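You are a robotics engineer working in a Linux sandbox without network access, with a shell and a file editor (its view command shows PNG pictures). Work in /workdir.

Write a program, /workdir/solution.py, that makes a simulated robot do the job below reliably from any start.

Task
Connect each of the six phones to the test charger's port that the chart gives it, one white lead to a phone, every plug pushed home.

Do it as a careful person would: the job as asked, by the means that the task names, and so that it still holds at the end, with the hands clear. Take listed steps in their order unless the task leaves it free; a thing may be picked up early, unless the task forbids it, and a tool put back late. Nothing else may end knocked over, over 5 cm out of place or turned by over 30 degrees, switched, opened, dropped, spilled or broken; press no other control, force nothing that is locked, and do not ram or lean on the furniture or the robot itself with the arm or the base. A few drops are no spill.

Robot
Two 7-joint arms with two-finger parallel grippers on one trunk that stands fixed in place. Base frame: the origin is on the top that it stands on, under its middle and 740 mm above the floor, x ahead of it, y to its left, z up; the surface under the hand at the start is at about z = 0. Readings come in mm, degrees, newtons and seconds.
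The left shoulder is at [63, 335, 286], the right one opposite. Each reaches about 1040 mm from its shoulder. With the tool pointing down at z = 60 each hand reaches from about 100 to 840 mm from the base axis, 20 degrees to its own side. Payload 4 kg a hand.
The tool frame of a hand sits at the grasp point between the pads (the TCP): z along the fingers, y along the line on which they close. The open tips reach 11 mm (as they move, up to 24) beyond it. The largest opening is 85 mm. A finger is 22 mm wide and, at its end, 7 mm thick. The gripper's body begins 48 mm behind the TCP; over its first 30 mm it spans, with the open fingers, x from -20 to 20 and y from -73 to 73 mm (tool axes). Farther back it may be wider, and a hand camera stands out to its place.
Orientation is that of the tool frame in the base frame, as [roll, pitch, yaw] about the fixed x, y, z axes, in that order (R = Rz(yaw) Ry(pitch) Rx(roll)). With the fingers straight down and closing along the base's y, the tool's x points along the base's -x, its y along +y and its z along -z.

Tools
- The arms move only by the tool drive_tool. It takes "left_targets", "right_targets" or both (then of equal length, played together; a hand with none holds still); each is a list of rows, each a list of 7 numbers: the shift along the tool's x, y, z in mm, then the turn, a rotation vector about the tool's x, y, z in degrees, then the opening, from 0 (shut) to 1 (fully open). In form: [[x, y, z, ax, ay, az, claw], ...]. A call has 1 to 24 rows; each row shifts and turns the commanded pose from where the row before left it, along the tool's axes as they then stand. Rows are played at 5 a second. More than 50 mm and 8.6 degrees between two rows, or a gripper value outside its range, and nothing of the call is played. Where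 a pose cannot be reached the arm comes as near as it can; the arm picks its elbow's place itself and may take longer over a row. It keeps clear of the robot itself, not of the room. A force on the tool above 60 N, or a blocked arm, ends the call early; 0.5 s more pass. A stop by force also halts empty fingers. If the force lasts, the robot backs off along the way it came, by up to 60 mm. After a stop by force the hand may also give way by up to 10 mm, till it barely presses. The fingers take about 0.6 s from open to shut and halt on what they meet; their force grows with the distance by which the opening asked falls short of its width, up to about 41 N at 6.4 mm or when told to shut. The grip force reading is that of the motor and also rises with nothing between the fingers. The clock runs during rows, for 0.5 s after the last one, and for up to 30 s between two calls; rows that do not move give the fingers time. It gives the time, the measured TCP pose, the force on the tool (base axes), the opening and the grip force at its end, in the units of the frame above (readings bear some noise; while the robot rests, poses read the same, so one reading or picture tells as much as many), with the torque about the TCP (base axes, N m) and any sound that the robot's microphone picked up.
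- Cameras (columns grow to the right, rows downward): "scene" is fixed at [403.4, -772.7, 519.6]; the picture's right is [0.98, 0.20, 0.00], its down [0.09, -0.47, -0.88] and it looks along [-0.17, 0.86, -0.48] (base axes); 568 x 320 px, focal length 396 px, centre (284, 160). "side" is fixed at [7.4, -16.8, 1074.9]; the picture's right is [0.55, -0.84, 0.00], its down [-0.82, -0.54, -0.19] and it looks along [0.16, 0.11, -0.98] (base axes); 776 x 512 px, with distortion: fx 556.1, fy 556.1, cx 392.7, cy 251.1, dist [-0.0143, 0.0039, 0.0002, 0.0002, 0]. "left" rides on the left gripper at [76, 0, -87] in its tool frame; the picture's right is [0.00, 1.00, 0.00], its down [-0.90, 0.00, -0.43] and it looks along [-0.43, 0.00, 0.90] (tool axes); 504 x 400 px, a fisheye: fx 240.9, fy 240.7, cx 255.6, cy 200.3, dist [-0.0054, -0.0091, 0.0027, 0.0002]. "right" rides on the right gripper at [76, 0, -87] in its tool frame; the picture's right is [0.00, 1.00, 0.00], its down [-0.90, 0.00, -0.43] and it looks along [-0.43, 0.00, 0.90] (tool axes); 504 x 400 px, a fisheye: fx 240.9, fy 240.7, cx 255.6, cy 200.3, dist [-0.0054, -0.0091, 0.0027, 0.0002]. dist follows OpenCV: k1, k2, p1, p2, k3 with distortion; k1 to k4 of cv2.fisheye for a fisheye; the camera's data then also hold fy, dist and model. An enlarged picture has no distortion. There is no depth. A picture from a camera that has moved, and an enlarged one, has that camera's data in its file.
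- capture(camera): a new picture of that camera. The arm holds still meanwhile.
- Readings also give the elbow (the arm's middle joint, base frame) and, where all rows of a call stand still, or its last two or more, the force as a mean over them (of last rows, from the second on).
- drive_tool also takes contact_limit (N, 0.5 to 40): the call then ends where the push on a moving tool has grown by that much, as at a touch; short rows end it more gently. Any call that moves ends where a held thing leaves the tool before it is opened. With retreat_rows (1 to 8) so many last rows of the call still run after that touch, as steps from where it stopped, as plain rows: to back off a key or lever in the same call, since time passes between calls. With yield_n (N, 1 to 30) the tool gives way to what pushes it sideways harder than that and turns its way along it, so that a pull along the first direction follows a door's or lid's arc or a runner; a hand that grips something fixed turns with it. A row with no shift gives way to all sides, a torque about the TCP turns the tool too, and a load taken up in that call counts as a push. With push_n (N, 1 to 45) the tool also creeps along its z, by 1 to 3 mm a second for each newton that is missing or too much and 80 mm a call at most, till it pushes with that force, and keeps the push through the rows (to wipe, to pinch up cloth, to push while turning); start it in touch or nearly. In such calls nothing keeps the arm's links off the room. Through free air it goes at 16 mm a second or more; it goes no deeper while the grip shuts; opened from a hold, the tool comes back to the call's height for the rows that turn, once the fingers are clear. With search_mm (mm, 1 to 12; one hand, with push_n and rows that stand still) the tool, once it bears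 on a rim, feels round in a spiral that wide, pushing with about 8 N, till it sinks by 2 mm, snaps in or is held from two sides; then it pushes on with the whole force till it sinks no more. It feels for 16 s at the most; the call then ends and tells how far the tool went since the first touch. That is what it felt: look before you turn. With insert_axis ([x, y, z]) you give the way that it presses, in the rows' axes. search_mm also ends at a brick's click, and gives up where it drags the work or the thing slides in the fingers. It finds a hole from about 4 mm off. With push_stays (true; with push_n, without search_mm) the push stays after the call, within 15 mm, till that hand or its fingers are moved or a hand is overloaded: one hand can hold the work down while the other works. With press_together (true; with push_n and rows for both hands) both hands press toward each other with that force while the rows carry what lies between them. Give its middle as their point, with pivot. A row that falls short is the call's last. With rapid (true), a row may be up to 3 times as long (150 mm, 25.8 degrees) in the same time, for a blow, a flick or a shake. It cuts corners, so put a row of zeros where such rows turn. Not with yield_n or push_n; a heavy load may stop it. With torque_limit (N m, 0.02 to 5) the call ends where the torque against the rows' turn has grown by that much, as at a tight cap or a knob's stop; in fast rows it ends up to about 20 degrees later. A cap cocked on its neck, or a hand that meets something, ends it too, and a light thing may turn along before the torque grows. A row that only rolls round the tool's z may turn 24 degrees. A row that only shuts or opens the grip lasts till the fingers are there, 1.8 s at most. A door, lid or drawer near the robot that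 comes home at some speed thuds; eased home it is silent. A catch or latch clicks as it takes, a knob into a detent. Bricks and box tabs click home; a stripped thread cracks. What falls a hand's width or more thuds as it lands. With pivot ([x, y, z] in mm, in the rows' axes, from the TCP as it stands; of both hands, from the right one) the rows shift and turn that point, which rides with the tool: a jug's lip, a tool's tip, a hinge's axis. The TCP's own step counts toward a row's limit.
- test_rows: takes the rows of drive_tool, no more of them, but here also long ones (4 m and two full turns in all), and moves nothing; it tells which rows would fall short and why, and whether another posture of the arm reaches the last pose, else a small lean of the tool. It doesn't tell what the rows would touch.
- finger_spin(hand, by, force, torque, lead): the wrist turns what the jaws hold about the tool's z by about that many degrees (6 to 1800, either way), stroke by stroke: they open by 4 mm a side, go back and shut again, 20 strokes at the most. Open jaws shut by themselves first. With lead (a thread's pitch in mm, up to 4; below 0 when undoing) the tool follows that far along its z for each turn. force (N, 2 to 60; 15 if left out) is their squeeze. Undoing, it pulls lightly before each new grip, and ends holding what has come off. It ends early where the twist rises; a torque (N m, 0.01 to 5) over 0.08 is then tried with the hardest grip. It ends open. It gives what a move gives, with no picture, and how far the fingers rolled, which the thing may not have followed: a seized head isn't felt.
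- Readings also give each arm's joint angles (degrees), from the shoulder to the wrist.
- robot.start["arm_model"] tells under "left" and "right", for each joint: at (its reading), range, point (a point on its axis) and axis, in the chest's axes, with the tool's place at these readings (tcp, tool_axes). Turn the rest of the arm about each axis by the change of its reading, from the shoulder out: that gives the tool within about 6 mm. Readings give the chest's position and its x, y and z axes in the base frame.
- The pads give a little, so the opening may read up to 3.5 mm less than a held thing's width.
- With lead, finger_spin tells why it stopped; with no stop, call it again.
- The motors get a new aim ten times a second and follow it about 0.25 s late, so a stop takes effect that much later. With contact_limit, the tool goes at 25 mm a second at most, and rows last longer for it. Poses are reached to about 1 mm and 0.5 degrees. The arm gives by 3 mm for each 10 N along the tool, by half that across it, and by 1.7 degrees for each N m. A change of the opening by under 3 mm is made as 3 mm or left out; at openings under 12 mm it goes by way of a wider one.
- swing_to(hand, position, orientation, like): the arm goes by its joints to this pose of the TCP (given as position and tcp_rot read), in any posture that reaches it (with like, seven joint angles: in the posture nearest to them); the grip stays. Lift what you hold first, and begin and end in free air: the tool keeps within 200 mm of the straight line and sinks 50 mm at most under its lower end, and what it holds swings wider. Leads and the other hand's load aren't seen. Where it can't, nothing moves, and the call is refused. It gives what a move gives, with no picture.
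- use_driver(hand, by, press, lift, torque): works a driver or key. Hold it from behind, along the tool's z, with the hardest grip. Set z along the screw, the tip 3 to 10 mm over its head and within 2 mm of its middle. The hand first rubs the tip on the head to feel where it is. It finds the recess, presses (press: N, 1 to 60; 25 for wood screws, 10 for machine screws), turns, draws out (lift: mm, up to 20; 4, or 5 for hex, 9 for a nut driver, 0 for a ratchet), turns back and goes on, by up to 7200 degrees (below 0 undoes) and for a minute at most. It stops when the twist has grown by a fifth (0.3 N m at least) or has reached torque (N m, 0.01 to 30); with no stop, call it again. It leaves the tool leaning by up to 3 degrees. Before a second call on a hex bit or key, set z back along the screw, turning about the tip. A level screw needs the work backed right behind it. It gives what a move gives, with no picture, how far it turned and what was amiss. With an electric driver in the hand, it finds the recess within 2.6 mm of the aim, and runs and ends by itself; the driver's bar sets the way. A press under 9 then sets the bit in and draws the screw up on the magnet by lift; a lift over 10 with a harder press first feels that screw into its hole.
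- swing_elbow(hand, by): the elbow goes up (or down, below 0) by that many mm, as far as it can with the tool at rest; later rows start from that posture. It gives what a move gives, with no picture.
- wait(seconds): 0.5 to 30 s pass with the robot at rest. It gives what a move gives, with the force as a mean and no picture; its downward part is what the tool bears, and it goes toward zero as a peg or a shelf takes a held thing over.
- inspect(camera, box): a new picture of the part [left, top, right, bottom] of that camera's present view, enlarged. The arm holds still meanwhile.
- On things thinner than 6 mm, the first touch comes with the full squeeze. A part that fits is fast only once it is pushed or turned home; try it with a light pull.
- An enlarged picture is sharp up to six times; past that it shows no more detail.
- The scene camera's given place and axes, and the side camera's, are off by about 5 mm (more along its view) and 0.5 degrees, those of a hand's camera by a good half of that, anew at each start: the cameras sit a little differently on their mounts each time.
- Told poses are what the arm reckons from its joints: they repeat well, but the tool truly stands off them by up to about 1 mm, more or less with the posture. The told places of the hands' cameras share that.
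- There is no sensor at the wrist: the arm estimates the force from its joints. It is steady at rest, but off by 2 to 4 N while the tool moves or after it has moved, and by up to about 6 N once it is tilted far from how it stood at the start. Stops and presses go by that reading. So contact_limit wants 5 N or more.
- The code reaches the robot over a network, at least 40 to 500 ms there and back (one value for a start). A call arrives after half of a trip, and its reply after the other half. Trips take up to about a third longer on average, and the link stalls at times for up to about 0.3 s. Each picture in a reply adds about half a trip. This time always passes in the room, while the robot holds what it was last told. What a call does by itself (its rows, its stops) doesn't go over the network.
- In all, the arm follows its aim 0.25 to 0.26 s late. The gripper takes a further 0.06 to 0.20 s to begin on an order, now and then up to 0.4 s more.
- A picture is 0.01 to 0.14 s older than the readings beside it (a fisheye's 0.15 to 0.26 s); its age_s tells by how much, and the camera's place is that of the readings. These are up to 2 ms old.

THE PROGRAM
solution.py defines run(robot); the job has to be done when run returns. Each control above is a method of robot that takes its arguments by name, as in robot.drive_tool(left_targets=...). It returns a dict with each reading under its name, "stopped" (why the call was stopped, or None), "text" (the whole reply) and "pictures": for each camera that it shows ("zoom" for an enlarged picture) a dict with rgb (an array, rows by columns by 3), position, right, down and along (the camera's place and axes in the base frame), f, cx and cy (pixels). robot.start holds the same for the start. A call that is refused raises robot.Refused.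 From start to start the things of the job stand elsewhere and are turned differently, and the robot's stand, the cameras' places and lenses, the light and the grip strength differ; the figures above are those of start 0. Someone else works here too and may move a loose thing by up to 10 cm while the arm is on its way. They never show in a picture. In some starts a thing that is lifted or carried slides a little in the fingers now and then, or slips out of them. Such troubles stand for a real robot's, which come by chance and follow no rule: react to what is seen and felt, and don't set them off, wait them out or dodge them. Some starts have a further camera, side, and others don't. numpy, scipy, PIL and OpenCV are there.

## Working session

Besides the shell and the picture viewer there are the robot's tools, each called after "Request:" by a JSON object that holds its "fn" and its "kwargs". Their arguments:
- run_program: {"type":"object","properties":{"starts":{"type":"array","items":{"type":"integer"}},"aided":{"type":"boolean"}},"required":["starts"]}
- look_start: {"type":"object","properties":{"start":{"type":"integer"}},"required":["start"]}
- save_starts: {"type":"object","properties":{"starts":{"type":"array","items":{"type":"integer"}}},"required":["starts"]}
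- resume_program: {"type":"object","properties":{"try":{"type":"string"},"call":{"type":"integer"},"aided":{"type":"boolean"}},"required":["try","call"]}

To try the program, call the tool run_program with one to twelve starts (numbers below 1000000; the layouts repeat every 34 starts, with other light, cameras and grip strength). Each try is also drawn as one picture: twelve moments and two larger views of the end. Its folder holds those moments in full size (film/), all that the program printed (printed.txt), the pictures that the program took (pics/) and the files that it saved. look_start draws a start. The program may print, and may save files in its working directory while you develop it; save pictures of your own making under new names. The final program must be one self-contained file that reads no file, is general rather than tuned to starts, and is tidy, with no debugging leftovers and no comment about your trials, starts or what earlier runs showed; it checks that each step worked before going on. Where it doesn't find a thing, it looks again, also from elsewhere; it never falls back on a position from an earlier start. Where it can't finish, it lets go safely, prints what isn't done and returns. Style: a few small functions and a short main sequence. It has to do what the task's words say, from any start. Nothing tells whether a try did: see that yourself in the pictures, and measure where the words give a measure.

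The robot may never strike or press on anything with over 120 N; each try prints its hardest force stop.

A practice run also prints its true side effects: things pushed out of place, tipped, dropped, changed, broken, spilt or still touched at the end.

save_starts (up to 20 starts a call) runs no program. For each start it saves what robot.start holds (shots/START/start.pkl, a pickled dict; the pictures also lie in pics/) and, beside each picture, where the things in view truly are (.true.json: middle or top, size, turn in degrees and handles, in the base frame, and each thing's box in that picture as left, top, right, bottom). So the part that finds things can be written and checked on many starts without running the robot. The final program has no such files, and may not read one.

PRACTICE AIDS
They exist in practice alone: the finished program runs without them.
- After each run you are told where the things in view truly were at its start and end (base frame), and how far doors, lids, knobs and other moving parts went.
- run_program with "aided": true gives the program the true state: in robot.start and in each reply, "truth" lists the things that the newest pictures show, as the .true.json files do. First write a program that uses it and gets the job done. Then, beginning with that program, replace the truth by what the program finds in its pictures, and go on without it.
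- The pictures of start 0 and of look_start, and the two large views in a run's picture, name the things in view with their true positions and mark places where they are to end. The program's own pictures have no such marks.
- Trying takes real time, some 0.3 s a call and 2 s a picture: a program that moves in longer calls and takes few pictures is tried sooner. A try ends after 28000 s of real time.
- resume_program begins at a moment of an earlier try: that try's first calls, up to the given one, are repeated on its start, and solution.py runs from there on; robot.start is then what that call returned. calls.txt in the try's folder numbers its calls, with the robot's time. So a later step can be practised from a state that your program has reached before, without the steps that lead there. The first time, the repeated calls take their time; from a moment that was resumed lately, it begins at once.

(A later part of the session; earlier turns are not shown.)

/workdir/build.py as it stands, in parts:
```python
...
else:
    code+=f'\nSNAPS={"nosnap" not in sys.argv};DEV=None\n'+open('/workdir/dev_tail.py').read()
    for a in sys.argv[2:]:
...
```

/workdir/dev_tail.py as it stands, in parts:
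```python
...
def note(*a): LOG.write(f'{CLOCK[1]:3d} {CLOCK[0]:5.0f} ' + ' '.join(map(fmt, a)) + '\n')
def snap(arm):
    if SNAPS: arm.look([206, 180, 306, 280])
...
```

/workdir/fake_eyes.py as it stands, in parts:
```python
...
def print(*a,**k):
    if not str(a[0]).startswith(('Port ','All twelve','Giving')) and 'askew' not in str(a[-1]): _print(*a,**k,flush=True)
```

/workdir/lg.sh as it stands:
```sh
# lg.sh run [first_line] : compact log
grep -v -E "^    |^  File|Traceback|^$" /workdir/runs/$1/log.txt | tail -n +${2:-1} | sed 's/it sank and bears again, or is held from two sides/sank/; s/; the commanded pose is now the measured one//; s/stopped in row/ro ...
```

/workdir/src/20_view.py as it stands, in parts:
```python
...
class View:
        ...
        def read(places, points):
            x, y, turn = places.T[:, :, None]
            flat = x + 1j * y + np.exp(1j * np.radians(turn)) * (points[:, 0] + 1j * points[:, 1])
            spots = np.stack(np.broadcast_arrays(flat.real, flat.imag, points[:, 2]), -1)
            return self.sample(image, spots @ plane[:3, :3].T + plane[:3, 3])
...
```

Request:
{"fn": "run_program", "kwargs": {"starts": [0,2,3,7,9,10,11,12,13,15,18,25], "aided": true}}

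```text
start 0: the program ran to its end; ended at 1534 s after 849 calls; force stops 0; side effects: none; picture: runs/021_start0/film.png
truly, at the start (base frame, mm): white charging lead middle [184.0, 283.0, 2.0]; charging lead plug middle [154.0, 182.0, 4.0], turned -16.0 degrees; charging lead plug middle [194.0, 170.0, 4.0], turned -16.0 degrees; white charging lead middle [239.0, 362.0, 2.0]; charging lead plug middle [210.0, 256.0, 4.0], turned -4.0 degrees; charging lead plug middle [252.0, 252.0, 4.0], turned -4.0 degrees; white charging lead middle [379.0, 320.0, 2.0]; charging lead plug middle [306.0, 240.0, 4.0], turned -34.0 degrees; charging lead plug middle [341.0, 216.0, 4.0], turned -34.0 degrees; white charging lead middle [82.0, -174.0, 2.0]; charging lead plug middle [97.0, -65.0, 4.0], turned -19.0 degrees; charging lead plug middle [136.0, -79.0, 4.0], turned -19.0 degrees; white charging lead middle [217.0, -187.0, 2.0]; charging lead plug middle [185.0, -81.0, 4.0], turned 6.0 degrees; charging lead plug middle [227.0, -77.0, 4.0], turned 6.0 degrees; white charging lead middle [315.0, -290.0, 2.0]
truly, at the end (base frame, mm): white charging lead middle [347.0, 90.0, 111.0]; charging lead plug middle [330.0, 3.0, 51.0], turned -89.0 degrees; charging lead plug middle [417.0, 85.0, 159.0], turned 88.0 degrees; white charging lead middle [383.0, 81.0, 135.0]; charging lead plug middle [331.0, 45.0, 52.0], turned -92.0 degrees; charging lead plug middle [417.0, 5.0, 159.0], turned 87.0 degrees; white charging lead middle [369.0, 205.0, 117.0]; charging lead plug middle [334.0, 130.0, 51.0], turned -89.0 degrees; charging lead plug middle [417.0, 165.0, 159.0], turned 88.0 degrees; white charging lead middle [392.0, -97.0, 93.0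]; charging lead plug middle [417.0, -155.0, 159.0], turned -93.0 degrees; charging lead plug middle [330.0, -38.0, 51.0], turned 88.0 degrees; white charging lead middle [379.0, -26.0, 111.0]; charging lead plug middle [417.0, -74.0, 159.0], turned -93.0 degrees; charging lead plug middle [327.0, -82.0, 52.0], turned 88.0 degrees; white charging lead middle [387.0, 143.0, 167.0]
Port 4: the plug did not go home
Port 3: the plug did not go home
Port 6: the plug did not go home
Port 6: the plug did not go home
Port 6: the plug did not go home
Port 5: the plug did not go home
Port 5: the plug did not go home
Port 5: the plug did not go home
Port 5: the plug did not go home
Port 5: the plug did not go home
Port 5: the plug did not go home
Port 5: the right hand did not get the plug
Port 5: stopped in row 6 (right hand): the arm was blocked (forearm on something outside); the commanded pose is now the measured one
Port 5: the plug did not go home
Port 5: the plug did not go home
Port 5: the plug sits askew in the fingers
Port 5: the plug did not go home
Port 5: the plug did not go home
Port 5: the plug did not go home
All twelve plugs snapped home.

start 2: the program ran to its end; ended at 1130 s after 513 calls; force stops 0; side effects: none; picture: runs/021_start2/film.png
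truly, at the start (base frame, mm): white charging lead middle [63.0, 153.0, 2.0]; charging lead plug middle [89.0, 46.0, 4.0], turned 25.0 degrees; charging lead plug middle [127.0, 64.0, 4.0], turned 25.0 degrees; white charging lead middle [266.0, 251.0, 2.0]; charging lead plug middle [223.0, 147.0, 4.0], turned -12.0 degrees; charging lead plug middle [264.0, 143.0, 4.0], turned -9.0 degrees; white charging lead middle [331.0, 276.0, 2.0]; charging lead plug middle [309.0, 171.0, 4.0], turned 1.0 degrees; charging lead plug middle [350.0, 167.0, 4.0], turned 5.0 degrees; white charging lead middle [167.0, -179.0, 3.0]; charging lead plug middle [92.0, -98.0, 4.0], turned 32.0 degrees; charging lead plug middle [128.0, -75.0, 4.0], turned 31.0 degrees; white charging lead middle [213.0, -222.0, 3.0]; charging lead plug middle [188.0, -115.0, 4.0], turned 3.0 degrees; charging lead plug middle [230.0, -113.0, 4.0], turned 3.0 degrees; white charging lead middle [418.0, -300.0, 2.0]
truly, at the end (base frame, mm): white charging lead middle [430.0, -101.0, 128.0]; charging lead plug middle [366.0, -88.0, 51.0], turned -90.0 degrees; charging lead plug middle [467.0, -205.0, 159.0], turned 89.0 degrees; white charging lead middle [471.0, -28.0, 82.0]; charging lead plug middle [366.0, -4.0, 52.0], turned -90.0 degrees; charging lead plug middle [504.0, 5.0, 15.0], turned -16.0 degrees; white charging lead middle [414.0, 153.0, 117.0]; charging lead plug middle [364.0, 80.0, 51.0], turned -89.0 degrees; charging lead plug middle [467.0, 115.0, 159.0], turned 87.0 degrees; white charging lead middle [421.0, -68.0, 125.0]; charging lead plug middle [467.0, -125.0, 159.0], turned -92.0 degrees; charging lead plug middle [366.0, -130.0, 51.0], turned 90.0 degrees; white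 charging lead middle [389.0, 46.0, 121.0]; charging lead plug middle [467.0, 35.0, 159.0], turned -91.0 degrees; charging lead plug middle [365.0, -46.0, 51.0], turned 91.0 degrees; white charging lead middle [391.0, 154.0, 115.0]
Port 5: the plug did not go home
All twelve plugs snapped home.
A plug was heard to come out again, and has not been put back.

start 3: the program ran to its end; ended at 1461 s after 534 calls; force stops 0; side effects: none; picture: runs/021_start3/film.png
truly, at the start (base frame, mm): white charging lead middle [101.0, 597.0, 2.0]; charging lead plug middle [131.0, 491.0, 4.0], turned 27.0 degrees; charging lead plug middle [169.0, 510.0, 4.0], turned 27.0 degrees; white charging lead middle [246.0, 672.0, 2.0]; charging lead plug middle [189.0, 578.0, 4.0], turned -21.0 degrees; charging lead plug middle [228.0, 563.0, 4.0], turned -21.0 degrees; white charging lead middle [344.0, 715.0, 2.0]; charging lead plug middle [386.0, 613.0, 4.0], turned 33.0 degrees; charging lead plug middle [421.0, 636.0, 4.0], turned 33.0 degrees; white charging lead middle [76.0, 140.0, 2.0]; charging lead plug middle [126.0, 239.0, 4.0], turned -38.0 degrees; charging lead plug middle [159.0, 213.0, 4.0], turned -38.0 degrees; white charging lead middle [251.0, 88.0, 2.0]; charging lead plug middle [268.0, 197.0, 4.0], turned -20.0 degrees; charging lead plug middle [307.0, 183.0, 4.0], turned -20.0 degrees; white charging lead middle [393.0, 84.0, 2.0]
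truly, at the end (base frame, mm): white charging lead middle [440.0, 292.0, 115.0]; charging lead plug middle [384.0, 339.0, 51.0], turned -79.0 degrees; charging lead plug middle [467.0, 195.0, 159.0], turned 89.0 degrees; white charging lead middle [434.0, 349.0, 134.0]; charging lead plug middle [392.0, 297.0, 51.0], turned -79.0 degrees; charging lead plug middle [467.0, 275.0, 159.0], turned 87.0 degrees; white charging lead middle [416.0, 569.0, 120.0]; charging lead plug middle [351.0, 504.0, 52.0], turned -79.0 degrees; charging lead plug middle [467.0, 515.0, 159.0], turned 88.0 degrees; white charging lead middle [429.0, 344.0, 105.0]; charging lead plug middle [367.0, 420.0, 51.0], turned 101.0 degrees; charging lead plug middle [467.0, 355.0, 159.0], turned -87.0 degrees; white charging lead middle [387.0, 450.0, 114.0]; charging lead plug middle [467.0, 435.0, 159.0], turned -93.0 degrees; charging lead plug middle [376.0, 379.0, 51.0], turned 101.0 degrees; white charging lead middle [387.0, 571.0, 118.0]
Port 3: the right arm has no way to [134. 249.  84.]
All twelve plugs snapped home.

start 7: the program ran to its end; ended at 713 s after 318 calls; force stops 0; side effects: none; picture: runs/021_start7/film.png
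truly, at the start (base frame, mm): white charging lead middle [184.0, 178.0, 2.0]; charging lead plug middle [116.0, 91.0, 4.0], turned -27.0 degrees; charging lead plug middle [154.0, 72.0, 4.0], turned -27.0 degrees; white charging lead middle [285.0, 164.0, 4.0]; charging lead plug middle [226.0, 69.0, 4.0], turned 11.0 degrees; charging lead plug middle [267.0, 77.0, 4.0], turned 11.0 degrees; white charging lead middle [337.0, 237.0, 2.0]; charging lead plug middle [253.0, 165.0, 4.0], turned -38.0 degrees; charging lead plug middle [286.0, 139.0, 4.0], turned -39.0 degrees; white charging lead middle [224.0, -227.0, 2.0]; charging lead plug middle [191.0, -122.0, 4.0], turned 7.0 degrees; charging lead plug middle [233.0, -117.0, 4.0], turned 7.0 degrees; white charging lead middle [319.0, -232.0, 2.0]; charging lead plug middle [283.0, -128.0, 4.0], turned 8.0 degrees; charging lead plug middle [324.0, -122.0, 4.0], turned 8.0 degrees; white charging lead middle [405.0, -316.0, 2.0]
truly, at the end (base frame, mm): white charging lead middle [184.0, 178.0, 2.0]; charging lead plug middle [116.0, 91.0, 4.0], turned -27.0 degrees; charging lead plug middle [154.0, 72.0, 4.0], turned -27.0 degrees; white charging lead middle [394.0, 145.0, 118.0]; charging lead plug middle [387.0, 48.0, 51.0], turned -89.0 degrees; charging lead plug middle [467.0, 195.0, 159.0], turned 92.0 degrees; white charging lead middle [435.0, -75.0, 110.0]; charging lead plug middle [508.0, -178.0, 18.0], turned -52.0 degrees; charging lead plug middle [467.0, 33.0, 160.0], turned 90.0 degrees; white charging lead middle [226.0, -226.0, 2.0]; charging lead plug middle [191.0, -122.0, 4.0], turned 7.0 degrees; charging lead plug middle [234.0, -117.0, 4.0], turned 13.0 degrees; white charging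 lead middle [319.0, -232.0, 2.0]; charging lead plug middle [283.0, -128.0, 4.0], turned 9.0 degrees; charging lead plug middle [324.0, -122.0, 4.0], turned 8.0 degrees; white charging lead middle [426.0, 163.0, 119.0]
Port 2: the plug did not go home
Port 2: the plug did not go home
Port 4: the plug did not go home
Port 4: the plug did not go home
Port 4: the plug sits askew in the fingers
Giving up: the second plug was lost
Not connected: ports [3, 4, 5, 6]

start 9: the program ran to its end; ended at 1735 s after 720 calls; force stops 0; side effects: none; picture: runs/021_start9/film.png
truly, at the start (base frame, mm): white charging lead middle [272.0, 160.0, 2.0]; charging lead plug middle [213.0, 81.0, 4.0], turned -25.0 degrees; charging lead plug middle [251.0, 63.0, 4.0], turned -25.0 degrees; white charging lead middle [257.0, 337.0, 2.0]; charging lead plug middle [267.0, 228.0, 4.0], turned 16.0 degrees; charging lead plug middle [307.0, 240.0, 4.0], turned 16.0 degrees; white charging lead middle [363.0, 278.0, 2.0]; charging lead plug middle [354.0, 168.0, 4.0], turned 7.0 degrees; charging lead plug middle [396.0, 173.0, 4.0], turned 7.0 degrees; white charging lead middle [132.0, -237.0, 4.0]; charging lead plug middle [80.0, -136.0, 4.0], turned 16.0 degrees; charging lead plug middle [124.0, -130.0, 4.0], turned 18.0 degrees; white charging lead middle [150.0, -183.0, 3.0]; charging lead plug middle [169.0, -75.0, 4.0], turned -23.0 degrees; charging lead plug middle [209.0, -89.0, 4.0], turned -17.0 degrees; white charging lead middle [399.0, -331.0, 2.0]
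truly, at the end (base frame, mm): white charging lead middle [422.0, 16.0, 109.0]; charging lead plug middle [375.0, -27.0, 54.0], turned -77.0 degrees; charging lead plug middle [467.0, -45.0, 159.0], turned 89.0 degrees; white charging lead middle [404.0, 29.0, 109.0]; charging lead plug middle [384.0, -69.0, 54.0], turned -76.0 degrees; charging lead plug middle [467.0, 35.0, 159.0], turned 88.0 degrees; white charging lead middle [423.0, 36.0, 116.0]; charging lead plug middle [467.0, 115.0, 159.0], turned 93.0 degrees; charging lead plug middle [358.0, 55.0, 54.0], turned -81.0 degrees; white charging lead middle [293.0, 81.0, 28.0]; charging lead plug middle [229.0, 166.0, 7.0], turned 26.0 degrees; charging lead plug middle [258.0, 166.0, 5.0], turned 35.0 degrees; white charging lead middle [326.0, 105.0, 42.0]; charging lead plug middle [367.0, 169.0, 9.0], turned -43.0 degrees; charging lead plug middle [263.0, 203.0, 7.0], turned -116.0 degrees; white charging lead middle [389.0, 138.0, 116.0]
Port 3: stopped in row 4 (right hand): the arm was blocked (forearm on something outside); the commanded pose is now the measured one
Port 5: stopped (right hand): the held thing left the tool; the commanded pose is now the measured one
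Port 5: the plug is no longer there
Port 5: the plug is no longer there
Port 5: the plug is no longer there
Port 5: the plug is no longer there
Port 5: the plug is no longer there
Port 5: the left hand did not get the plug
Port 5: the left hand did not get the plug
Port 5: the left hand did not get the plug
Port 5: the left hand did not get the plug
Port 5: the left hand did not get the plug
Port 5: the left hand did not get the plug
Port 5: the left hand did not get the plug
Port 5: the left hand did not get the plug
Port 5: the left hand did not get the plug
Port 5: the left hand did not get the plug
Port 5: the left hand did not get the plug
Port 5: the left hand did not get the plug
Port 5: the left hand did not get the plug
Port 5: the left hand did not get the plug
Port 5: the left hand did not get the plug
Port 5: the left hand did not get the plug
Port 5: the left hand did not get the plug
Port 5: the left hand did not get the plug
Port 5: the left hand did not get the plug
Port 5: the left hand did not get the plug
Port 5: the left hand did not get the plug
Port 5: the left hand did not get the plug
Giving up: too many steps failed
Not connected: ports [5]
A plug was heard to come out again, and has not been put back.

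start 10: the program ran to its end; ended at 934 s after 337 calls; force stops 0; side effects: none; picture: runs/021_start10/film.png
truly, at the start (base frame, mm): white charging lead middle [204.0, 332.0, 2.0]; charging lead plug middle [185.0, 224.0, 4.0], turned 1.0 degrees; charging lead plug middle [227.0, 224.0, 4.0], turned 1.0 degrees; white charging lead middle [322.0, 395.0, 2.0]; charging lead plug middle [272.0, 296.0, 4.0], turned -15.0 degrees; charging lead plug middle [313.0, 285.0, 4.0], turned -15.0 degrees; white charging lead middle [408.0, 401.0, 2.0]; charging lead plug middle [376.0, 296.0, 4.0], turned -6.0 degrees; charging lead plug middle [418.0, 292.0, 4.0], turned -6.0 degrees; white charging lead middle [95.0, -113.0, 2.0]; charging lead plug middle [92.0, -2.0, 4.0], turned -9.0 degrees; charging lead plug middle [133.0, -9.0, 4.0], turned -9.0 degrees; white charging lead middle [282.0, -85.0, 2.0]; charging lead plug middle [219.0, 3.0, 4.0], turned 29.0 degrees; charging lead plug middle [256.0, 24.0, 4.0], turned 29.0 degrees; white charging lead middle [354.0, -246.0, 3.0]
truly, at the end (base frame, mm): white charging lead middle [204.0, 332.0, 2.0]; charging lead plug middle [185.0, 224.0, 4.0], turned 1.0 degrees; charging lead plug middle [227.0, 224.0, 4.0], turned 1.0 degrees; white charging lead middle [322.0, 395.0, 2.0]; charging lead plug middle [272.0, 296.0, 4.0], turned -15.0 degrees; charging lead plug middle [313.0, 285.0, 4.0], turned -15.0 degrees; white charging lead middle [436.0, 141.0, 144.0]; charging lead plug middle [467.0, 215.0, 159.0], turned 91.0 degrees; charging lead plug middle [389.0, 180.0, 51.0], turned -93.0 degrees; white charging lead middle [95.0, -113.0, 2.0]; charging lead plug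 middle [92.0, -2.0, 4.0], turned -9.0 degrees; charging lead plug middle [133.0, -9.0, 4.0], turned -9.0 degrees; white charging lead middle [279.0, -100.0, 2.0]; charging lead plug middle [223.0, -3.0, 4.0], turned 28.0 degrees; charging lead plug middle [263.0, 6.0, 4.0], turned 25.0 degrees; white charging lead middle [249.0, 244.0, 7.0]
Port 2: the right hand did not get the plug
Port 2: the right hand did not get the plug
Port 2: the right hand did not get the plug
Port 2: the right hand did not get the plug
Port 2: the right hand did not get the plug
Port 2: the right hand did not get the plug
Port 2: the right hand did not get the plug
Port 2: the right hand did not get the plug
Port 2: the right hand did not get the plug
Port 2: the right hand did not get the plug
Port 2: the right hand did not get the plug
Port 2: the right hand did not get the plug
Port 2: the right hand did not get the plug
Port 2: the right hand did not get the plug
Port 2: the right hand did not get the plug
Port 2: the right hand did not get the plug
Port 2: the right hand did not get the plug
Port 2: the right hand did not get the plug
Port 2: the right hand did not get the plug
Port 2: the right hand did not get the plug
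Port 2: the right hand did not get the plug
Port 2: the right hand did not get the plug
Port 2: the right hand did not get the plug
Port 2: the right hand did not get the plug
Giving up: too many steps failed
Not connected: ports [2, 3, 4, 5, 6]

start 11: the program ran to its end; ended at 1572 s after 608 calls; force stops 0; side effects: ck caddy was pushed out of place; picture: runs/021_start11/film.png
truly, at the start (base frame, mm): white charging lead middle [123.0, 542.0, 2.0]; charging lead plug middle [118.0, 432.0, 4.0], turned 8.0 degrees; charging lead plug middle [159.0, 439.0, 4.0], turned 8.0 degrees; white charging lead middle [221.0, 515.0, 2.0]; charging lead plug middle [201.0, 407.0, 4.0], turned 0.0 degrees; charging lead plug middle [243.0, 407.0, 4.0], turned 0.0 degrees; white charging lead middle [427.0, 613.0, 2.0]; charging lead plug middle [372.0, 518.0, 4.0], turned -19.0 degrees; charging lead plug middle [411.0, 504.0, 4.0], turned -19.0 degrees; white charging lead middle [284.0, -54.0, 3.0]; charging lead plug middle [261.0, 47.0, 4.0], turned 0.0 degrees; charging lead plug middle [303.0, 46.0, 4.0], turned 0.0 degrees; white charging lead middle [222.0, 29.0, 2.0]; charging lead plug middle [190.0, 135.0, 4.0], turned 6.0 degrees; charging lead plug middle [232.0, 139.0, 4.0], turned 6.0 degrees; white charging lead middle [389.0, -44.0, 2.0]
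truly, at the end (base frame, mm): white charging lead middle [427.0, 201.0, 134.0]; charging lead plug middle [354.0, 246.0, 51.0], turned -90.0 degrees; charging lead plug middle [467.0, 95.0, 159.0], turned 88.0 degrees; white charging lead middle [426.0, 245.0, 129.0]; charging lead plug middle [353.0, 204.0, 51.0], turned -90.0 degrees; charging lead plug middle [468.0, 175.0, 159.0], turned 87.0 degrees; white charging lead middle [428.0, 366.0, 117.0]; charging lead plug middle [467.0, 415.0, 159.0], turned 93.0 degrees; charging lead plug middle [357.0, 415.0, 51.0], turned -90.0 degrees; white charging lead middle [387.0, 344.0, 104.0]; charging lead plug middle [469.0, 335.0, 159.0], turned -91.0 degrees; charging lead plug middle [355.0, 288.0, 51.0], turned 89.0 degrees; white charging lead middle [423.0, 337.0, 132.0]; charging lead plug middle [469.0, 255.0, 159.0], turned -93.0 degrees; charging lead plug middle [355.0, 330.0, 51.0], turned 89.0 degrees; white charging lead middle [395.0, 479.0, 111.0]
Port 2: the plug sits askew in the fingers
Port 2: the plug did not go home
Port 4: stopped in row 4 (right hand): the arm was blocked (forearm on something outside); the commanded pose is now the measured one
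Port 4: stopped in row 4 (right hand): the arm was blocked (forearm on something outside); the commanded pose is now the measured one
Port 4: stopped in row 4 (right hand): the arm was blocked (forearm on something outside); the commanded pose is now the measured one
All twelve plugs snapped home.

start 12: the program ran to its end; ended at 476 s after 280 calls; force stops 0; side effects: none; picture: runs/021_start12/film.png
truly, at the start (base frame, mm): white charging lead middle [295.0, 197.0, 2.0]; charging lead plug middle [230.0, 109.0, 4.0], turned -25.0 degrees; charging lead plug middle [267.0, 90.0, 4.0], turned -25.0 degrees; white charging lead middle [297.0, 330.0, 3.0]; charging lead plug middle [265.0, 223.0, 4.0], turned -4.0 degrees; charging lead plug middle [310.0, 221.0, 4.0], turned -7.0 degrees; white charging lead middle [434.0, 319.0, 2.0]; charging lead plug middle [385.0, 220.0, 4.0], turned -15.0 degrees; charging lead plug middle [426.0, 210.0, 4.0], turned -15.0 degrees; white charging lead middle [263.0, -186.0, 3.0]; charging lead plug middle [220.0, -85.0, 4.0], turned 12.0 degrees; charging lead plug middle [261.0, -76.0, 4.0], turned 12.0 degrees; white charging lead middle [253.0, -329.0, 2.0]; charging lead plug middle [285.0, -223.0, 4.0], turned -28.0 degrees; charging lead plug middle [322.0, -243.0, 4.0], turned -28.0 degrees; white charging lead middle [354.0, -339.0, 2.0]
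truly, at the end (base frame, mm): white charging lead middle [295.0, 197.0, 2.0]; charging lead plug middle [230.0, 109.0, 4.0], turned -25.0 degrees; charging lead plug middle [267.0, 90.0, 4.0], turned -25.0 degrees; white charging lead middle [297.0, 330.0, 3.0]; charging lead plug middle [265.0, 223.0, 4.0], turned -4.0 degrees; charging lead plug middle [310.0, 221.0, 4.0], turned -7.0 degrees; white charging lead middle [420.0, 65.0, 120.0]; charging lead plug middle [467.0, 115.0, 159.0], turned 92.0 degrees; charging lead plug middle [345.0, 112.0, 51.0], turned -77.0 degrees; white charging lead middle [210.0, -313.0, 3.0]; charging lead plug middle [193.0, -477.0, 4.0], turned 1.0 degrees; charging lead plug middle [352.0, -228.0, 4.0], turned 114.0 degrees; white charging lead middle [147.0, -165.0, 3.0]; charging lead plug middle [237.0, -80.0, 6.0], turned -65.0 degrees; charging lead plug middle [256.0, -175.0, 4.0], turned -65.0 degrees; white charging lead middle [354.0, -339.0, 2.0]
Port 2: the right arm has no way to [265. 136. 453.]
Port 2: the right arm has no way to [265. 136. 453.]
Port 2: the right arm has no way to [265. 136. 453.]
Port 2: the right arm has no way to [265. 136. 453.]
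Port 2: the right arm has no way to [265. 136. 453.]
Port 2: the right arm has no way to [265. 136. 453.]
Port 2: the right arm has no way to [265. 136. 453.]
Port 2: the right arm has no way to [265. 136. 453.]
Port 2: the right arm has no way to [265. 136. 453.]
Port 2: the right arm has no way to [265. 136. 453.]
Port 2: the right arm has no way to [265. 136. 453.]
Port 2: the right arm has no way to [265. 136. 453.]
Port 2: the right arm has no way to [265. 136. 453.]
Port 2: the right arm has no way to [265. 136. 453.]
Port 2: the right arm has no way to [265. 136. 453.]
Port 2: the right arm has no way to [265. 136. 453.]
Port 2: the right arm has no way to [265. 136. 453.]
Port 2: the right arm has no way to [265. 136. 453.]
Port 2: the right arm has no way to [265. 136. 453.]
Port 2: the right arm has no way to [265. 136. 453.]
Port 2: the right arm has no way to [265. 136. 453.]
Port 2: the right arm has no way to [265. 136. 453.]
Port 2: the right arm has no way to [265. 136. 453.]
Port 2: the right arm has no way to [265. 136. 453.]
Port 2: the right arm has no way to [265. 136. 453.]
Port 2: the right arm has no way to [265. 136. 453.]
Port 2: the right arm has no way to [265. 136. 453.]
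Port 2: the right arm has no way to [265. 136. 453.]
Port 2: the right arm has no way to [265. 136. 453.]
Giving up: too many steps failed
Not connected: ports [2, 3, 4, 5, 6]

start 13: the program ran to its end; ended at 1303 s after 574 calls; force stops 0; side effects: none; picture: runs/021_start13/film.png
truly, at the start (base frame, mm): white charging lead middle [222.0, 432.0, 2.0]; charging lead plug middle [187.0, 327.0, 4.0], turned -7.0 degrees; charging lead plug middle [229.0, 322.0, 4.0], turned -7.0 degrees; white charging lead middle [360.0, 512.0, 3.0]; charging lead plug middle [287.0, 429.0, 4.0], turned -30.0 degrees; charging lead plug middle [323.0, 409.0, 4.0], turned -29.0 degrees; white charging lead middle [419.0, 540.0, 3.0]; charging lead plug middle [381.0, 438.0, 4.0], turned -11.0 degrees; charging lead plug middle [414.0, 430.0, 4.0], turned -12.0 degrees; white charging lead middle [140.0, -121.0, 2.0]; charging lead plug middle [188.0, -22.0, 4.0], turned -37.0 degrees; charging lead plug middle [222.0, -47.0, 4.0], turned -37.0 degrees; white charging lead middle [265.0, -7.0, 3.0]; charging lead plug middle [201.0, 84.0, 4.0], turned 24.0 degrees; charging lead plug middle [240.0, 100.0, 4.0], turned 24.0 degrees; white charging lead middle [308.0, -107.0, 2.0]
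truly, at the end (base frame, mm): white charging lead middle [388.0, 275.0, 109.0]; charging lead plug middle [319.0, 214.0, 51.0], turned -57.0 degrees; charging lead plug middle [467.0, 235.0, 159.0], turned 88.0 degrees; white charging lead middle [385.0, 94.0, 91.0]; charging lead plug middle [269.0, 26.0, 11.0], turned -91.0 degrees; charging lead plug middle [467.0, 75.0, 159.0], turned 87.0 degrees; white charging lead middle [254.0, 261.0, 91.0]; charging lead plug middle [239.0, 186.0, 9.0], turned 131.0 degrees; charging lead plug middle [277.0, 353.0, 15.0], turned 130.0 degrees; white charging lead middle [396.0, 247.0, 135.0]; charging lead plug middle [467.0, 155.0, 159.0], turned -93.0 degrees; charging lead plug middle [295.0, 249.0, 52.0], turned 123.0 degrees; white charging lead middle [134.0, 146.0, 7.0]; charging lead plug middle [204.0, 126.0, 7.0], turned -175.0 degrees; charging lead plug middle [237.0, 202.0, 4.0], turned -101.0 degrees; white charging lead middle [363.0, 355.0, 120.0]
Port 4: the plug is no longer there
Port 6: the plug sits askew in the fingers
Port 6: the socket was not seen
Port 6: the plug sits askew in the fingers
Port 6: the right hand did not get the plug
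Port 6: the right hand did not get the plug
Port 6: the right hand did not get the plug
Port 6: the right hand did not get the plug
Port 6: the right hand did not get the plug
Port 6: the right hand did not get the plug
Port 6: the right hand did not get the plug
Port 6: the right hand did not get the plug
Port 6: the right hand did not get the plug
Port 6: the right hand did not get the plug
Port 6: the right hand did not get the plug
Port 6: the right hand did not get the plug
Port 6: the right hand did not get the plug
Port 6: the right hand did not get the plug
Port 6: the right hand did not get the plug
Port 6: the right hand did not get the plug
Port 6: the right hand did not get the plug
Port 6: the right hand did not get the plug
Port 6: the right hand did not get the plug
Giving up: too many steps failed
Not connected: ports [5, 6]
A plug was heard to come out again, and has not been put back.

start 15: the program ran to its end; ended at 1126 s after 495 calls; force stops 0; side effects: none; picture: runs/021_start15/film.png
truly, at the start (base frame, mm): white charging lead middle [161.0, 222.0, 2.0]; charging lead plug middle [140.0, 114.0, 4.0], turned 0.0 degrees; charging lead plug middle [182.0, 114.0, 4.0], turned 0.0 degrees; white charging lead middle [242.0, 330.0, 2.0]; charging lead plug middle [228.0, 221.0, 4.0], turned 4.0 degrees; charging lead plug middle [270.0, 224.0, 4.0], turned 4.0 degrees; white charging lead middle [343.0, 339.0, 2.0]; charging lead plug middle [306.0, 235.0, 4.0], turned -9.0 degrees; charging lead plug middle [348.0, 229.0, 4.0], turned -9.0 degrees; white charging lead middle [144.0, -270.0, 3.0]; charging lead plug middle [116.0, -160.0, 4.0], turned 8.0 degrees; charging lead plug middle [159.0, -163.0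, 4.0], turned 7.0 degrees; white charging lead middle [191.0, -286.0, 3.0]; charging lead plug middle [193.0, -180.0, 4.0], turned -11.0 degrees; charging lead plug middle [235.0, -181.0, 4.0], turned -13.0 degrees; white charging lead middle [376.0, -286.0, 2.0]
truly, at the end (base frame, mm): white charging lead middle [349.0, 59.0, 110.0]; charging lead plug middle [337.0, -14.0, 51.0], turned -83.0 degrees; charging lead plug middle [417.0, 35.0, 159.0], turned 88.0 degrees; white charging lead middle [382.0, 49.0, 143.0]; charging lead plug middle [332.0, 28.0, 51.0], turned -82.0 degrees; charging lead plug middle [417.0, -45.0, 159.0], turned 87.0 degrees; white charging lead middle [373.0, 174.0, 123.0]; charging lead plug middle [321.0, 112.0, 51.0], turned -82.0 degrees; charging lead plug middle [417.0, 115.0, 159.0], turned 87.0 degrees; white charging lead middle [357.0, -147.0, 113.0]; charging lead plug middle [343.0, -55.0, 51.0], turned 98.0 degrees; charging lead plug middle [416.0, -204.0, 159.0], turned -90.0 degrees; white charging lead middle [386.0, -56.0, 103.0]; charging lead plug middle [417.0, -124.0, 159.0], turned -90.0 degrees; charging lead plug middle [348.0, -97.0, 51.0], turned 97.0 degrees; white charging lead middle [345.0, 177.0, 117.0]
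Port 4: the plug did not go home
All twelve plugs snapped home.

start 18: the program ran to its end; ended at 1053 s after 480 calls; force stops 0; side effects: none; picture: runs/021_start18/film.png
truly, at the start (base frame, mm): white charging lead middle [-4.0, 191.0, 2.0]; charging lead plug middle [40.0, 90.0, 4.0], turned 35.0 degrees; charging lead plug middle [75.0, 114.0, 4.0], turned 35.0 degrees; white charging lead middle [214.0, 262.0, 2.0]; charging lead plug middle [198.0, 153.0, 4.0], turned 3.0 degrees; charging lead plug middle [240.0, 155.0, 4.0], turned 3.0 degrees; white charging lead middle [329.0, 341.0, 2.0]; charging lead plug middle [299.0, 235.0, 4.0], turned -5.0 degrees; charging lead plug middle [341.0, 232.0, 4.0], turned -5.0 degrees; white charging lead middle [119.0, -156.0, 2.0]; charging lead plug middle [149.0, -50.0, 4.0], turned -27.0 degrees; charging lead plug middle [186.0, -68.0, 4.0], turned -27.0 degrees; white charging lead middle [240.0, -269.0, 2.0]; charging lead plug middle [223.0, -160.0, 4.0], turned -2.0 degrees; charging lead plug middle [265.0, -162.0, 4.0], turned -2.0 degrees; white charging lead middle [343.0, -285.0, 2.0]
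truly, at the end (base frame, mm): white charging lead middle [379.0, 94.0, 144.0]; charging lead plug middle [313.0, 74.0, 51.0], turned -94.0 degrees; charging lead plug middle [417.0, 5.0, 159.0], turned 88.0 degrees; white charging lead middle [365.0, -3.0, 138.0]; charging lead plug middle [305.0, -52.0, 51.0], turned -94.0 degrees; charging lead plug middle [417.0, -75.0, 159.0], turned 87.0 degrees; white charging lead middle [374.0, 219.0, 121.0]; charging lead plug middle [318.0, 158.0, 51.0], turned -93.0 degrees; charging lead plug middle [416.0, 165.0, 159.0], turned 88.0 degrees; white charging lead middle [379.0, -73.0, 112.0]; charging lead plug middle [417.0, -155.0, 159.0], turned -91.0 degrees; charging lead plug middle [307.0, -10.0, 51.0], turned 86.0 degrees; white charging lead middle [383.0, 3.0, 145.0]; charging lead plug middle [310.0, 32.0, 51.0], turned 86.0 degrees; charging lead plug middle [417.0, 85.0, 159.0], turned -87.0 degrees; white charging lead middle [346.0, 222.0, 115.0]
Port 5: the plug did not go home
All twelve plugs snapped home.

start 25: the program ran to its end; ended at 1365 s after 588 calls; force stops 0; side effects: none; picture: runs/021_start25/film.png
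truly, at the start (base frame, mm): white charging lead middle [81.0, 610.0, 2.0]; charging lead plug middle [92.0, 501.0, 4.0], turned 17.0 degrees; charging lead plug middle [132.0, 513.0, 4.0], turned 17.0 degrees; white charging lead middle [287.0, 578.0, 2.0]; charging lead plug middle [226.0, 487.0, 4.0], turned -23.0 degrees; charging lead plug middle [264.0, 470.0, 4.0], turned -23.0 degrees; white charging lead middle [321.0, 704.0, 3.0]; charging lead plug middle [301.0, 597.0, 4.0], turned 0.0 degrees; charging lead plug middle [343.0, 596.0, 4.0], turned 0.0 degrees; white charging lead middle [222.0, 55.0, 3.0]; charging lead plug middle [201.0, 161.0, 4.0], turned -6.0 degrees; charging lead plug middle [243.0, 157.0, 4.0], turned -6.0 degrees; white charging lead middle [208.0, 173.0, 2.0]; charging lead plug middle [181.0, 280.0, 4.0], turned 3.0 degrees; charging lead plug middle [223.0, 282.0, 4.0], turned 3.0 degrees; white charging lead middle [338.0, 82.0, 2.0]
truly, at the end (base frame, mm): white charging lead middle [433.0, 285.0, 109.0]; charging lead plug middle [355.0, 342.0, 51.0], turned -105.0 degrees; charging lead plug middle [466.0, 196.0, 159.0], turned 89.0 degrees; white charging lead middle [434.0, 429.0, 103.0]; charging lead plug middle [376.0, 423.0, 51.0], turned -105.0 degrees; charging lead plug middle [467.0, 356.0, 159.0], turned 88.0 degrees; white charging lead middle [422.0, 337.0, 113.0]; charging lead plug middle [343.0, 300.0, 52.0], turned -105.0 degrees; charging lead plug middle [466.0, 275.0, 159.0], turned 88.0 degrees; white charging lead middle [404.0, 569.0, 106.0]; charging lead plug middle [386.0, 464.0, 51.0], turned 76.0 degrees; white charging lead middle [401.0, 452.0, 101.0]; charging lead plug middle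 [467.0, 435.0, 159.0], turned -92.0 degrees; charging lead plug middle [365.0, 382.0, 51.0], turned 75.0 degrees; white charging lead middle [438.0, 568.0, 122.0]; charging lead plug middle [467.0, 515.0, 159.0], turned -93.0 degrees
Port 1: stopped in row 5 (left hand): the held thing left the tool; the commanded pose is now the measured one
Port 3: the plug sits askew in the fingers
Port 3: stopped in row 4 (right hand): the arm was blocked (forearm on something outside); the commanded pose is now the measured one
Port 5: the plug did not go home
All twelve plugs snapped home.
```

```bash
cd /workdir; python3 - <<'E'
s=open('dev_tail.py').read()
s=s.replace("def snap(arm):","def print(*a): pass\ndef snap(arm):")
open('dev_tail.py','w').write(s)
E
awk '!s[$0]++' v/f.txt | grep -v "pick" | cut -c1-150 | sed 's/\[.*\] 1[02] T/T/; s/cpu [0-9]*//' | paste -sd'|' | head -c 5000; echo; grep -h "END real" runs/021_*/log.txt | awk '{printf "%d/%d ",$2,$5}'; echo; bash lg.sh 021_start12 | sed -n '22,40p'
```

```text
0 T 836  r r r r r r|  1 pass_back l rows room -16 (box10 ball6 at4) arm 191 LIMIT [258.  21. 147.] [ 125.   50.   88.  123.  -52.   51. -192.]|  1 pass_back l rows room -4 (box10 ball6 at1) arm 65 LIMIT [258.  21. 147.] [ 125.   50.   88.  123.  -52.   51. -192.]|  1 pass_back l rows room -16 (box2 ball6 at1) arm 86 LIMIT [236.  21. 213.] [ 134.   47.  100.  117.  -42.   61. -199.]|  1 pass_second_plug/take_over/approach l swing room 4 (box2 ball6 at0) arm 70  [274.  81. 364.] [ 86. -14.  29. 110.   8.  62. -16.]|1 T 963  r l r r r r|  2 catch_second_plug r rows room 43 (box15 ball18 at4) arm 309 LIMIT [270.  -7. 115.] [-52. 117. -60. 140.   2.  -5. 127.]|  2 catch_second_plug/grasp r rows room 43 (box15 ball18 at0) arm 309 LIMIT [270.  -7. 115.] [-52. 117. -60.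 140.   2.  -5. 127.]|  2 catch_second_plug r rows room 43 (box15 ball18 at0) arm 309 LIMIT [270.  -7. 115.] [-52. 117. -60. 140.   2.  -5. 127.]|  2 pass_second_plug/take_over r rows room 43 (box15 ball18 at0) arm 59 LIMIT [270.  -7. 115.] [-52. 117. -60. 140.   2.  -5. 127.]|2 T 891  r r r r r l|   3 drag (array([217., 660., -63.]), Style(penalty=250, side='left', ahead=-12, flip=0, tilt=0, skew=0))|3 T 1195  l r r r l lD l|4 T 1066  r r r r r r|   5 TROUBLE 6 pass_back the left arm has no way to [273. 169. 477.]|   5 GIVING UP too many steps failed|Not connected: ports [5, 6]|5 T 680  r r r r r|   6 TROUBLE 6 pass_back the left arm has no way to [272. 168. 475.]|   6 GIVING UP too many steps failed|6 [470.  41.   0.] [369.  49.   7.] 11 T 745  r r r r r|  7 pass_back l rows room -35 (box10 ball6 at2) arm 169  [258.  47. 148.] [126.  49.  91. 127. 128. -50.  -7.]|  7 pass_back l rows room -21 (box2 ball6 at1) arm 86  [236.  47. 215.] [135.  47. 104. 121. 138. -61. -15.]|  7 pass_second_plug/take_over/approach l swing room -14 (box2 ball6 at0) arm 39  [182. -38. 183.] [120.  25.  78. 132. 109. -48.  11.]|7 [471.  -5.   1.] [394. -18.   2.] 11 T 1023  r r r r r r|  8 catch_second_plug r rows room 65 (box16 ball18 at2) arm 324 LIMIT [252.   1. 122.] [ -4.  83. -12. 143.  83. -80.  47.]|  8 catch_second_plug/grasp r rows room 65 (box16 ball18 at0) arm 324 LIMIT [252.   1. 122.] [ -4.  83. -12. 143.  83. -80.  47.]|  8 catch_second_plug r rows room 65 (box16 ball18 at0) arm 324 LIMIT [252.   1. 122.] [ -4.  83. -12. 143.  83. -80.  47.]|  8 pass_second_plug/take_over r rows room 65 (box16 ball18 at1) arm 61 LIMIT [252.   1. 122.] [ -4.  83. -12. 143.  83. -80.  47.]|  8 pass_second_plug r rows room 65 (box16 ball18 at0) arm 90 LIMIT [ 252. -179.  122.] [-28.  77.  11. 135.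 122. -83.  33.]|8 T 981  r r r r r r|   9 TROUBLE 6 pass_back the left arm has no way to [272. 168. 475.]|   9 GIVING UP too many steps failed|9 T 691  r r r r r|   10 drag (array([230., -10.,  80.]), Style(penalty=0, side='right', ahead=14, flip=0, tilt=0, skew=0))|10 T 904  r r r r r lD r|  11 pass_second_plug/take_over l rows room 160 (box14 ball22 at4) arm 46 LIMIT [260. 357. 143.] [112. -22.  88. 142.  39.  50. 126.]|  11 pass_back l rows room 95 (box7 ball18 at0) arm 195 LIMIT [257. 371. 150.] [ 64. -26.  53. 155.  49.  33. 129.]|  11 pass_back l rows room 115 (box2 ball6 at0) arm 65 LIMIT [257. 371. 150.] [ 64. -26.  53. 155.  49.  33. 129.]|  11 pass_back l rows room 48 (box2 ball6 at1) arm 87 LIMIT [235. 371. 217.] [ 57. -41.  29. 145.  33.  59. 135.]|  11 pass_back l rows room 96 (box7 ball18 at0) arm 181 LIMIT [273. 211. 149.] [  62.   26.   54.  122.  -26.   63. -172.]|  11 pass_back l rows room 131 (box7 ball18 at1) arm 65 LIMIT [273. 211. 149.] [  62.   26.   54.  122.  -26.   63. -172.]|  11 pass_back l rows room 144 (box7 ball18 at0) arm 87 LIMIT [294. 211. 216.] [  65.   21.   57.  113.  -20.   76. -178.]|   11 drag (array([240., 359., -90.]), Style(penalty=0, side='right', ahead=14, flip=0, tilt=0, skew=0))|   11 drag (array([208., 339., -81.]), Style(penalty=0, side='right', ahead=14, flip=0, tilt=0, skew=0))|11 T 1095  l r r r rD r rD r|  12 pass_back l rows room 88 (box1 ball0 at2) arm 160 LIMIT [272.  68. 147.] [   8.   34.  -48.  109. -169.  -59.  -60.]|  12 pass_back l rows room 90 (box1 ball0 at0) arm 65 LIMIT [272.  68. 147.] [   8.   34.  -48.  109. -169.  -59.  -60.]|  12 pass_back l rows room 86 (box1 ball0 at1) arm 86 LIMIT [294.  68. 213.] [   5.   29.  -50.  100. -172.  -71.  -57.]|  12 pass_back l rows room 68 (box10 ball6 at6) arm 201 LIMIT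 [ 305. -247.  470.] [ -93.  -27. -142.   54.  -23.   75.  -55.]|12 T 949  r r r r r r|  13 pass_back l rows room -17 (box10 ball6 at3) arm 177 LIMIT [258. 112. 147.] [ -54.  -47.  -81.  136.  -55.   48. -173.]|  13 pass_back l rows room 7 (box10 ball6 at1) arm 65 LIMIT [258. 112. 147.] [ -54.  -47.  -81.  136.  -55.   48. -173.]|  13 pass_back l rows room -29 (box2 ball6 at1) arm 86 LIMIT [236. 112. 213.] [ -43.  -47.  -65.  130.  -42.   60. -183.]|  13 pass_second_plug/take_over/approach l swing room -12 (box2 ball6 at0) arm 77  [394. 252. 240.] [-70.  15. -84. 120.   4.  47.  10.]|  13 pass_second_plug r rows ro
1534/3010 934/2072 1572/2408 476/809 1303/2692 1126/2011 1053/1727 1130/1981 1365/2336 1461/2181 713/1384 1735/2538 
 56   158   !  heard: snap
 56   158 pushed 20 [1.7 0.55 -0.35]
 58   162 --- 1 pass_second_plug
 61   171 held by right [7.6] [2.9 0.46 3.3 -2.0 0.85 90.0] 0.69
 64   178 closed left [12.9]
 66   181 --- 1 plug_charger
 68   183 charger [367.2 8.6 12.2] 1.85
 70   185 socket [343.6 112.3 38.5] 1.96
 70   185 held 25.94 -2.93 -1.11 0.84
 72   188 held 21.65 0.07 -2.11 0.99
 76   194 touch [-0.62 0.02 -5.9]
 77   196 pushed 14 [-0.59 0.14 -4.8]
 78   197 pushed 20 [-0.66 0.02 -4.8]
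 79   199   !  heard: snap
 79   199 pushed 26 [-0.50 -0.01 -0.79]
 82   203 --- 2 take_lead
 94   261 plugs 3 ([311.0 222.0 -97.0] [268.0 92.0 -115.0] [231.0 111.0 -115.0] [262.0 -74.0 103.0] [221.0 -84.0 104.0] [266.0 225.0 -96.0] [323.0 -24
 97   272 pick [285.3 -226.9 62.2] ([284.2 -225.8 62.2]) (0 right 14 0 0 0) [5.6 10.6 0.00]
100   281 closed right [13.3]
```

```bash
cd /workdir; bash lg.sh 021_start10 | sed -n '28,52p'; echo; bash lg.sh 021_start7 | tail -42
```

```text
 68   195 socket [387.3 179.0 38.5] 1.97
 68   195 held 22.58 0.51 -0.85 1.15
 70   199 held 22.21 0.75 -1.00 1.16
 74   205 touch [-0.48 0.03 -5.8]
 75   207 pushed 14 [-0.70 -0.16 -4.9]
 76   208   !  heard: snap
 76   208 pushed 20 [-0.56 0.13 -1.02]
 79   212 --- 2 take_lead
 91   273 plugs 3 ([314.0 286.0 -105.0] [273.0 297.0 -105.0] [185.0 224.0 -90.0] [228.0 225.0 -89.0] [258.0 24.0 120.0] [136.0 -9.0 81.0] [222.0 4.0 1
 94   282 pick [304.3 -146.0 86.7] ([303.5 -146.2 86.2]) (0 right 14 0 0 0) [1.6 23.9 0.00]
 97   290 closed right [8.3]
 98   294 --- 2 pass_first_plug
 99   294   REFUSED swing_to it found no way there; nothing moved [46.8 8.5 -10.8 79.8 1.10 92.1 -151.2] [-12.1 -2.5 -54.6 109.8 -67.7 45.2 86.5] [265
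104   313 held by right [8.3] [-7.6 -1.50 -11.6 0.68 -3.0 90.0] 0.42
107   320 closed left [7.6]
109   324 --- 2 pass_back
114   342 closed right [7.9]
116   346 --- 2 pass_first_plug
119   347 held by right [7.9] [-3.3 -1.20 -10.3 2.0 -1.36 90.0] 0.35
122   354 closed left [7.6]
124   357 --- 2 pass_back
129   374 closed right [0.00]
131   377 TROUBLE 2 pass_back the right hand did not get the plug
132   379 --- 2 pass_back
137   396 closed right [0.00]

252   609 held 22.76 2.45 2.89 1.33
256   614 touch [0.35 0.55 -5.7]
257   616 pushed 14 [1.6 0.16 -4.3]
258   617   !  heard: snap
258   617 pushed 20 [1.9 0.37 -0.74]
260   621 --- 4 pass_second_plug
263   630 held by right [7.7] [0.05 0.32 -0.73 0.05 0.59 90.0] 0.74
266   636 closed left [13.1]
268   639 --- 4 plug_charger
270   641 charger [387.7 -17.8 3.8] 1.43
272   642 socket [389.5 -35.5 38.5] 1.88
272   642 held 23.97 2.39 0.30 1.22
274   646 held 23.99 2.39 0.30 1.22
278   651 touch [-0.09 -0.71 -6.6]
279   652 pushed 14 [-0.19 -0.72 -6.6]
280   654 pushed 20 [-0.58 -0.94 -6.5]
281   656 pushed 26 [-2.2 -0.70 -5.8]
283   657 TROUBLE 4 plug_charger the plug did not go home
284   659 --- 4 plug_charger
286   660 charger [388.3 -19.1 3.1] 1.46
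288   662 socket [389.2 -35.6 38.5] 1.91
288   662 held 23.99 2.70 7.37 1.19
290   665 held 23.15 3.23 7.11 1.24
294   671 touch [-0.80 0.69 -6.8]
295   672 pushed 14 [-0.65 -0.62 -4.5]
296   674 pushed 20 [-1.14 -0.64 -4.3]
297   675 pushed 26 [-2.7 -0.32 -3.0]
298   677 pushed 32 [-3.7 -0.66 -2.4]
299   678 pushed 38 [-6.9 -0.72 0.94]
301   680 TROUBLE 4 plug_charger the plug did not go home
302   682 --- 4 plug_charger
304   683 charger [388.2 -19.3 2.5] 1.47
306   685 socket [389.4 -35.4 38.5] 1.65
306   685 held 23.15 7.79 -4.93 0.72
307   686 TROUBLE 4 plug_charger the plug sits askew in the fingers
308   688 --- 4 pass_back
312   695 closed right [8.8]
314   698 GIVING UP the second plug was lost
317   713   ! swing_to stopped (right hand): the held thing left the tool heard: thud
317   713   swing off like 37.79 [-67.9 -15.4 -48.9 96.7 -18.3 74.6 20.0] [-74.6 -13.6 -44.1 109.2 -34.6 68.6 57.8]
317   713 FINISHED (2 2 0 1 0 0) 0
317   713 END real 1384.99
```

```bash
cd /workdir; cat a4.py; python3 a4.py 021 10:94,103,104,118,119 7:272,288,306; bash lg.sh 021_start12 | sed -n '41,44p'
```

```text
exec(open('dv.py').read())
ims=[];labs=[]
for a in sys.argv[2:]:
    s,ns=a.split(':');run=sys.argv[1]+'_start'+s;ns=list(map(int,ns.split(',')))
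    for v in shots(run,ns): ims.append(v.file);labs.append(f'{s}:{v.r["n"]} Lyaw {np.degrees(np.arctan2(*v.T["left"][1::-1,0])):.0f}')
mont(ims,'v/m.png',6,330,330,labs)
101   284 --- 2 pass_first_plug
102   284   REFUSED swing_to it found no way there; nothing moved [128.5 18.8 108.1 90.1 -18.1 96.6 -139.1] [54.4 7.6 25.5 82.3 -37.0 98.6 -54.9] [246
102   284   REFUSED swing_to it found no way there; nothing moved [128.5 18.8 108.1 90.1 -18.1 96.6 -139.1] [86.1 11.9 62.0 95.0 -32.1 85.9 -81.7] [27
102   284   REFUSED swing_to it found no way there; nothing moved [128.5 18.8 108.1 90.1 -18.1 96.6 -139.1] [133.0 2.0 92.3 99.9 -28.1 61.6 -38.1] [28Traceback (most recent call last):
  File "/workdir/a4.py", line 5, in <module>
    for v in shots(run,ns): ims.append(v.file);labs.append(f'{s}:{v.r["n"]} Lyaw {np.degrees(np.arctan2(*v.T["left"][1::-1,0])):.0f}')
             ~~~~~^^^^^^^^
  File "<string>", line 24, in shots
  File "<string>", line 7, in toolof
TypeError: 'NoneType' object is not subscriptable
```

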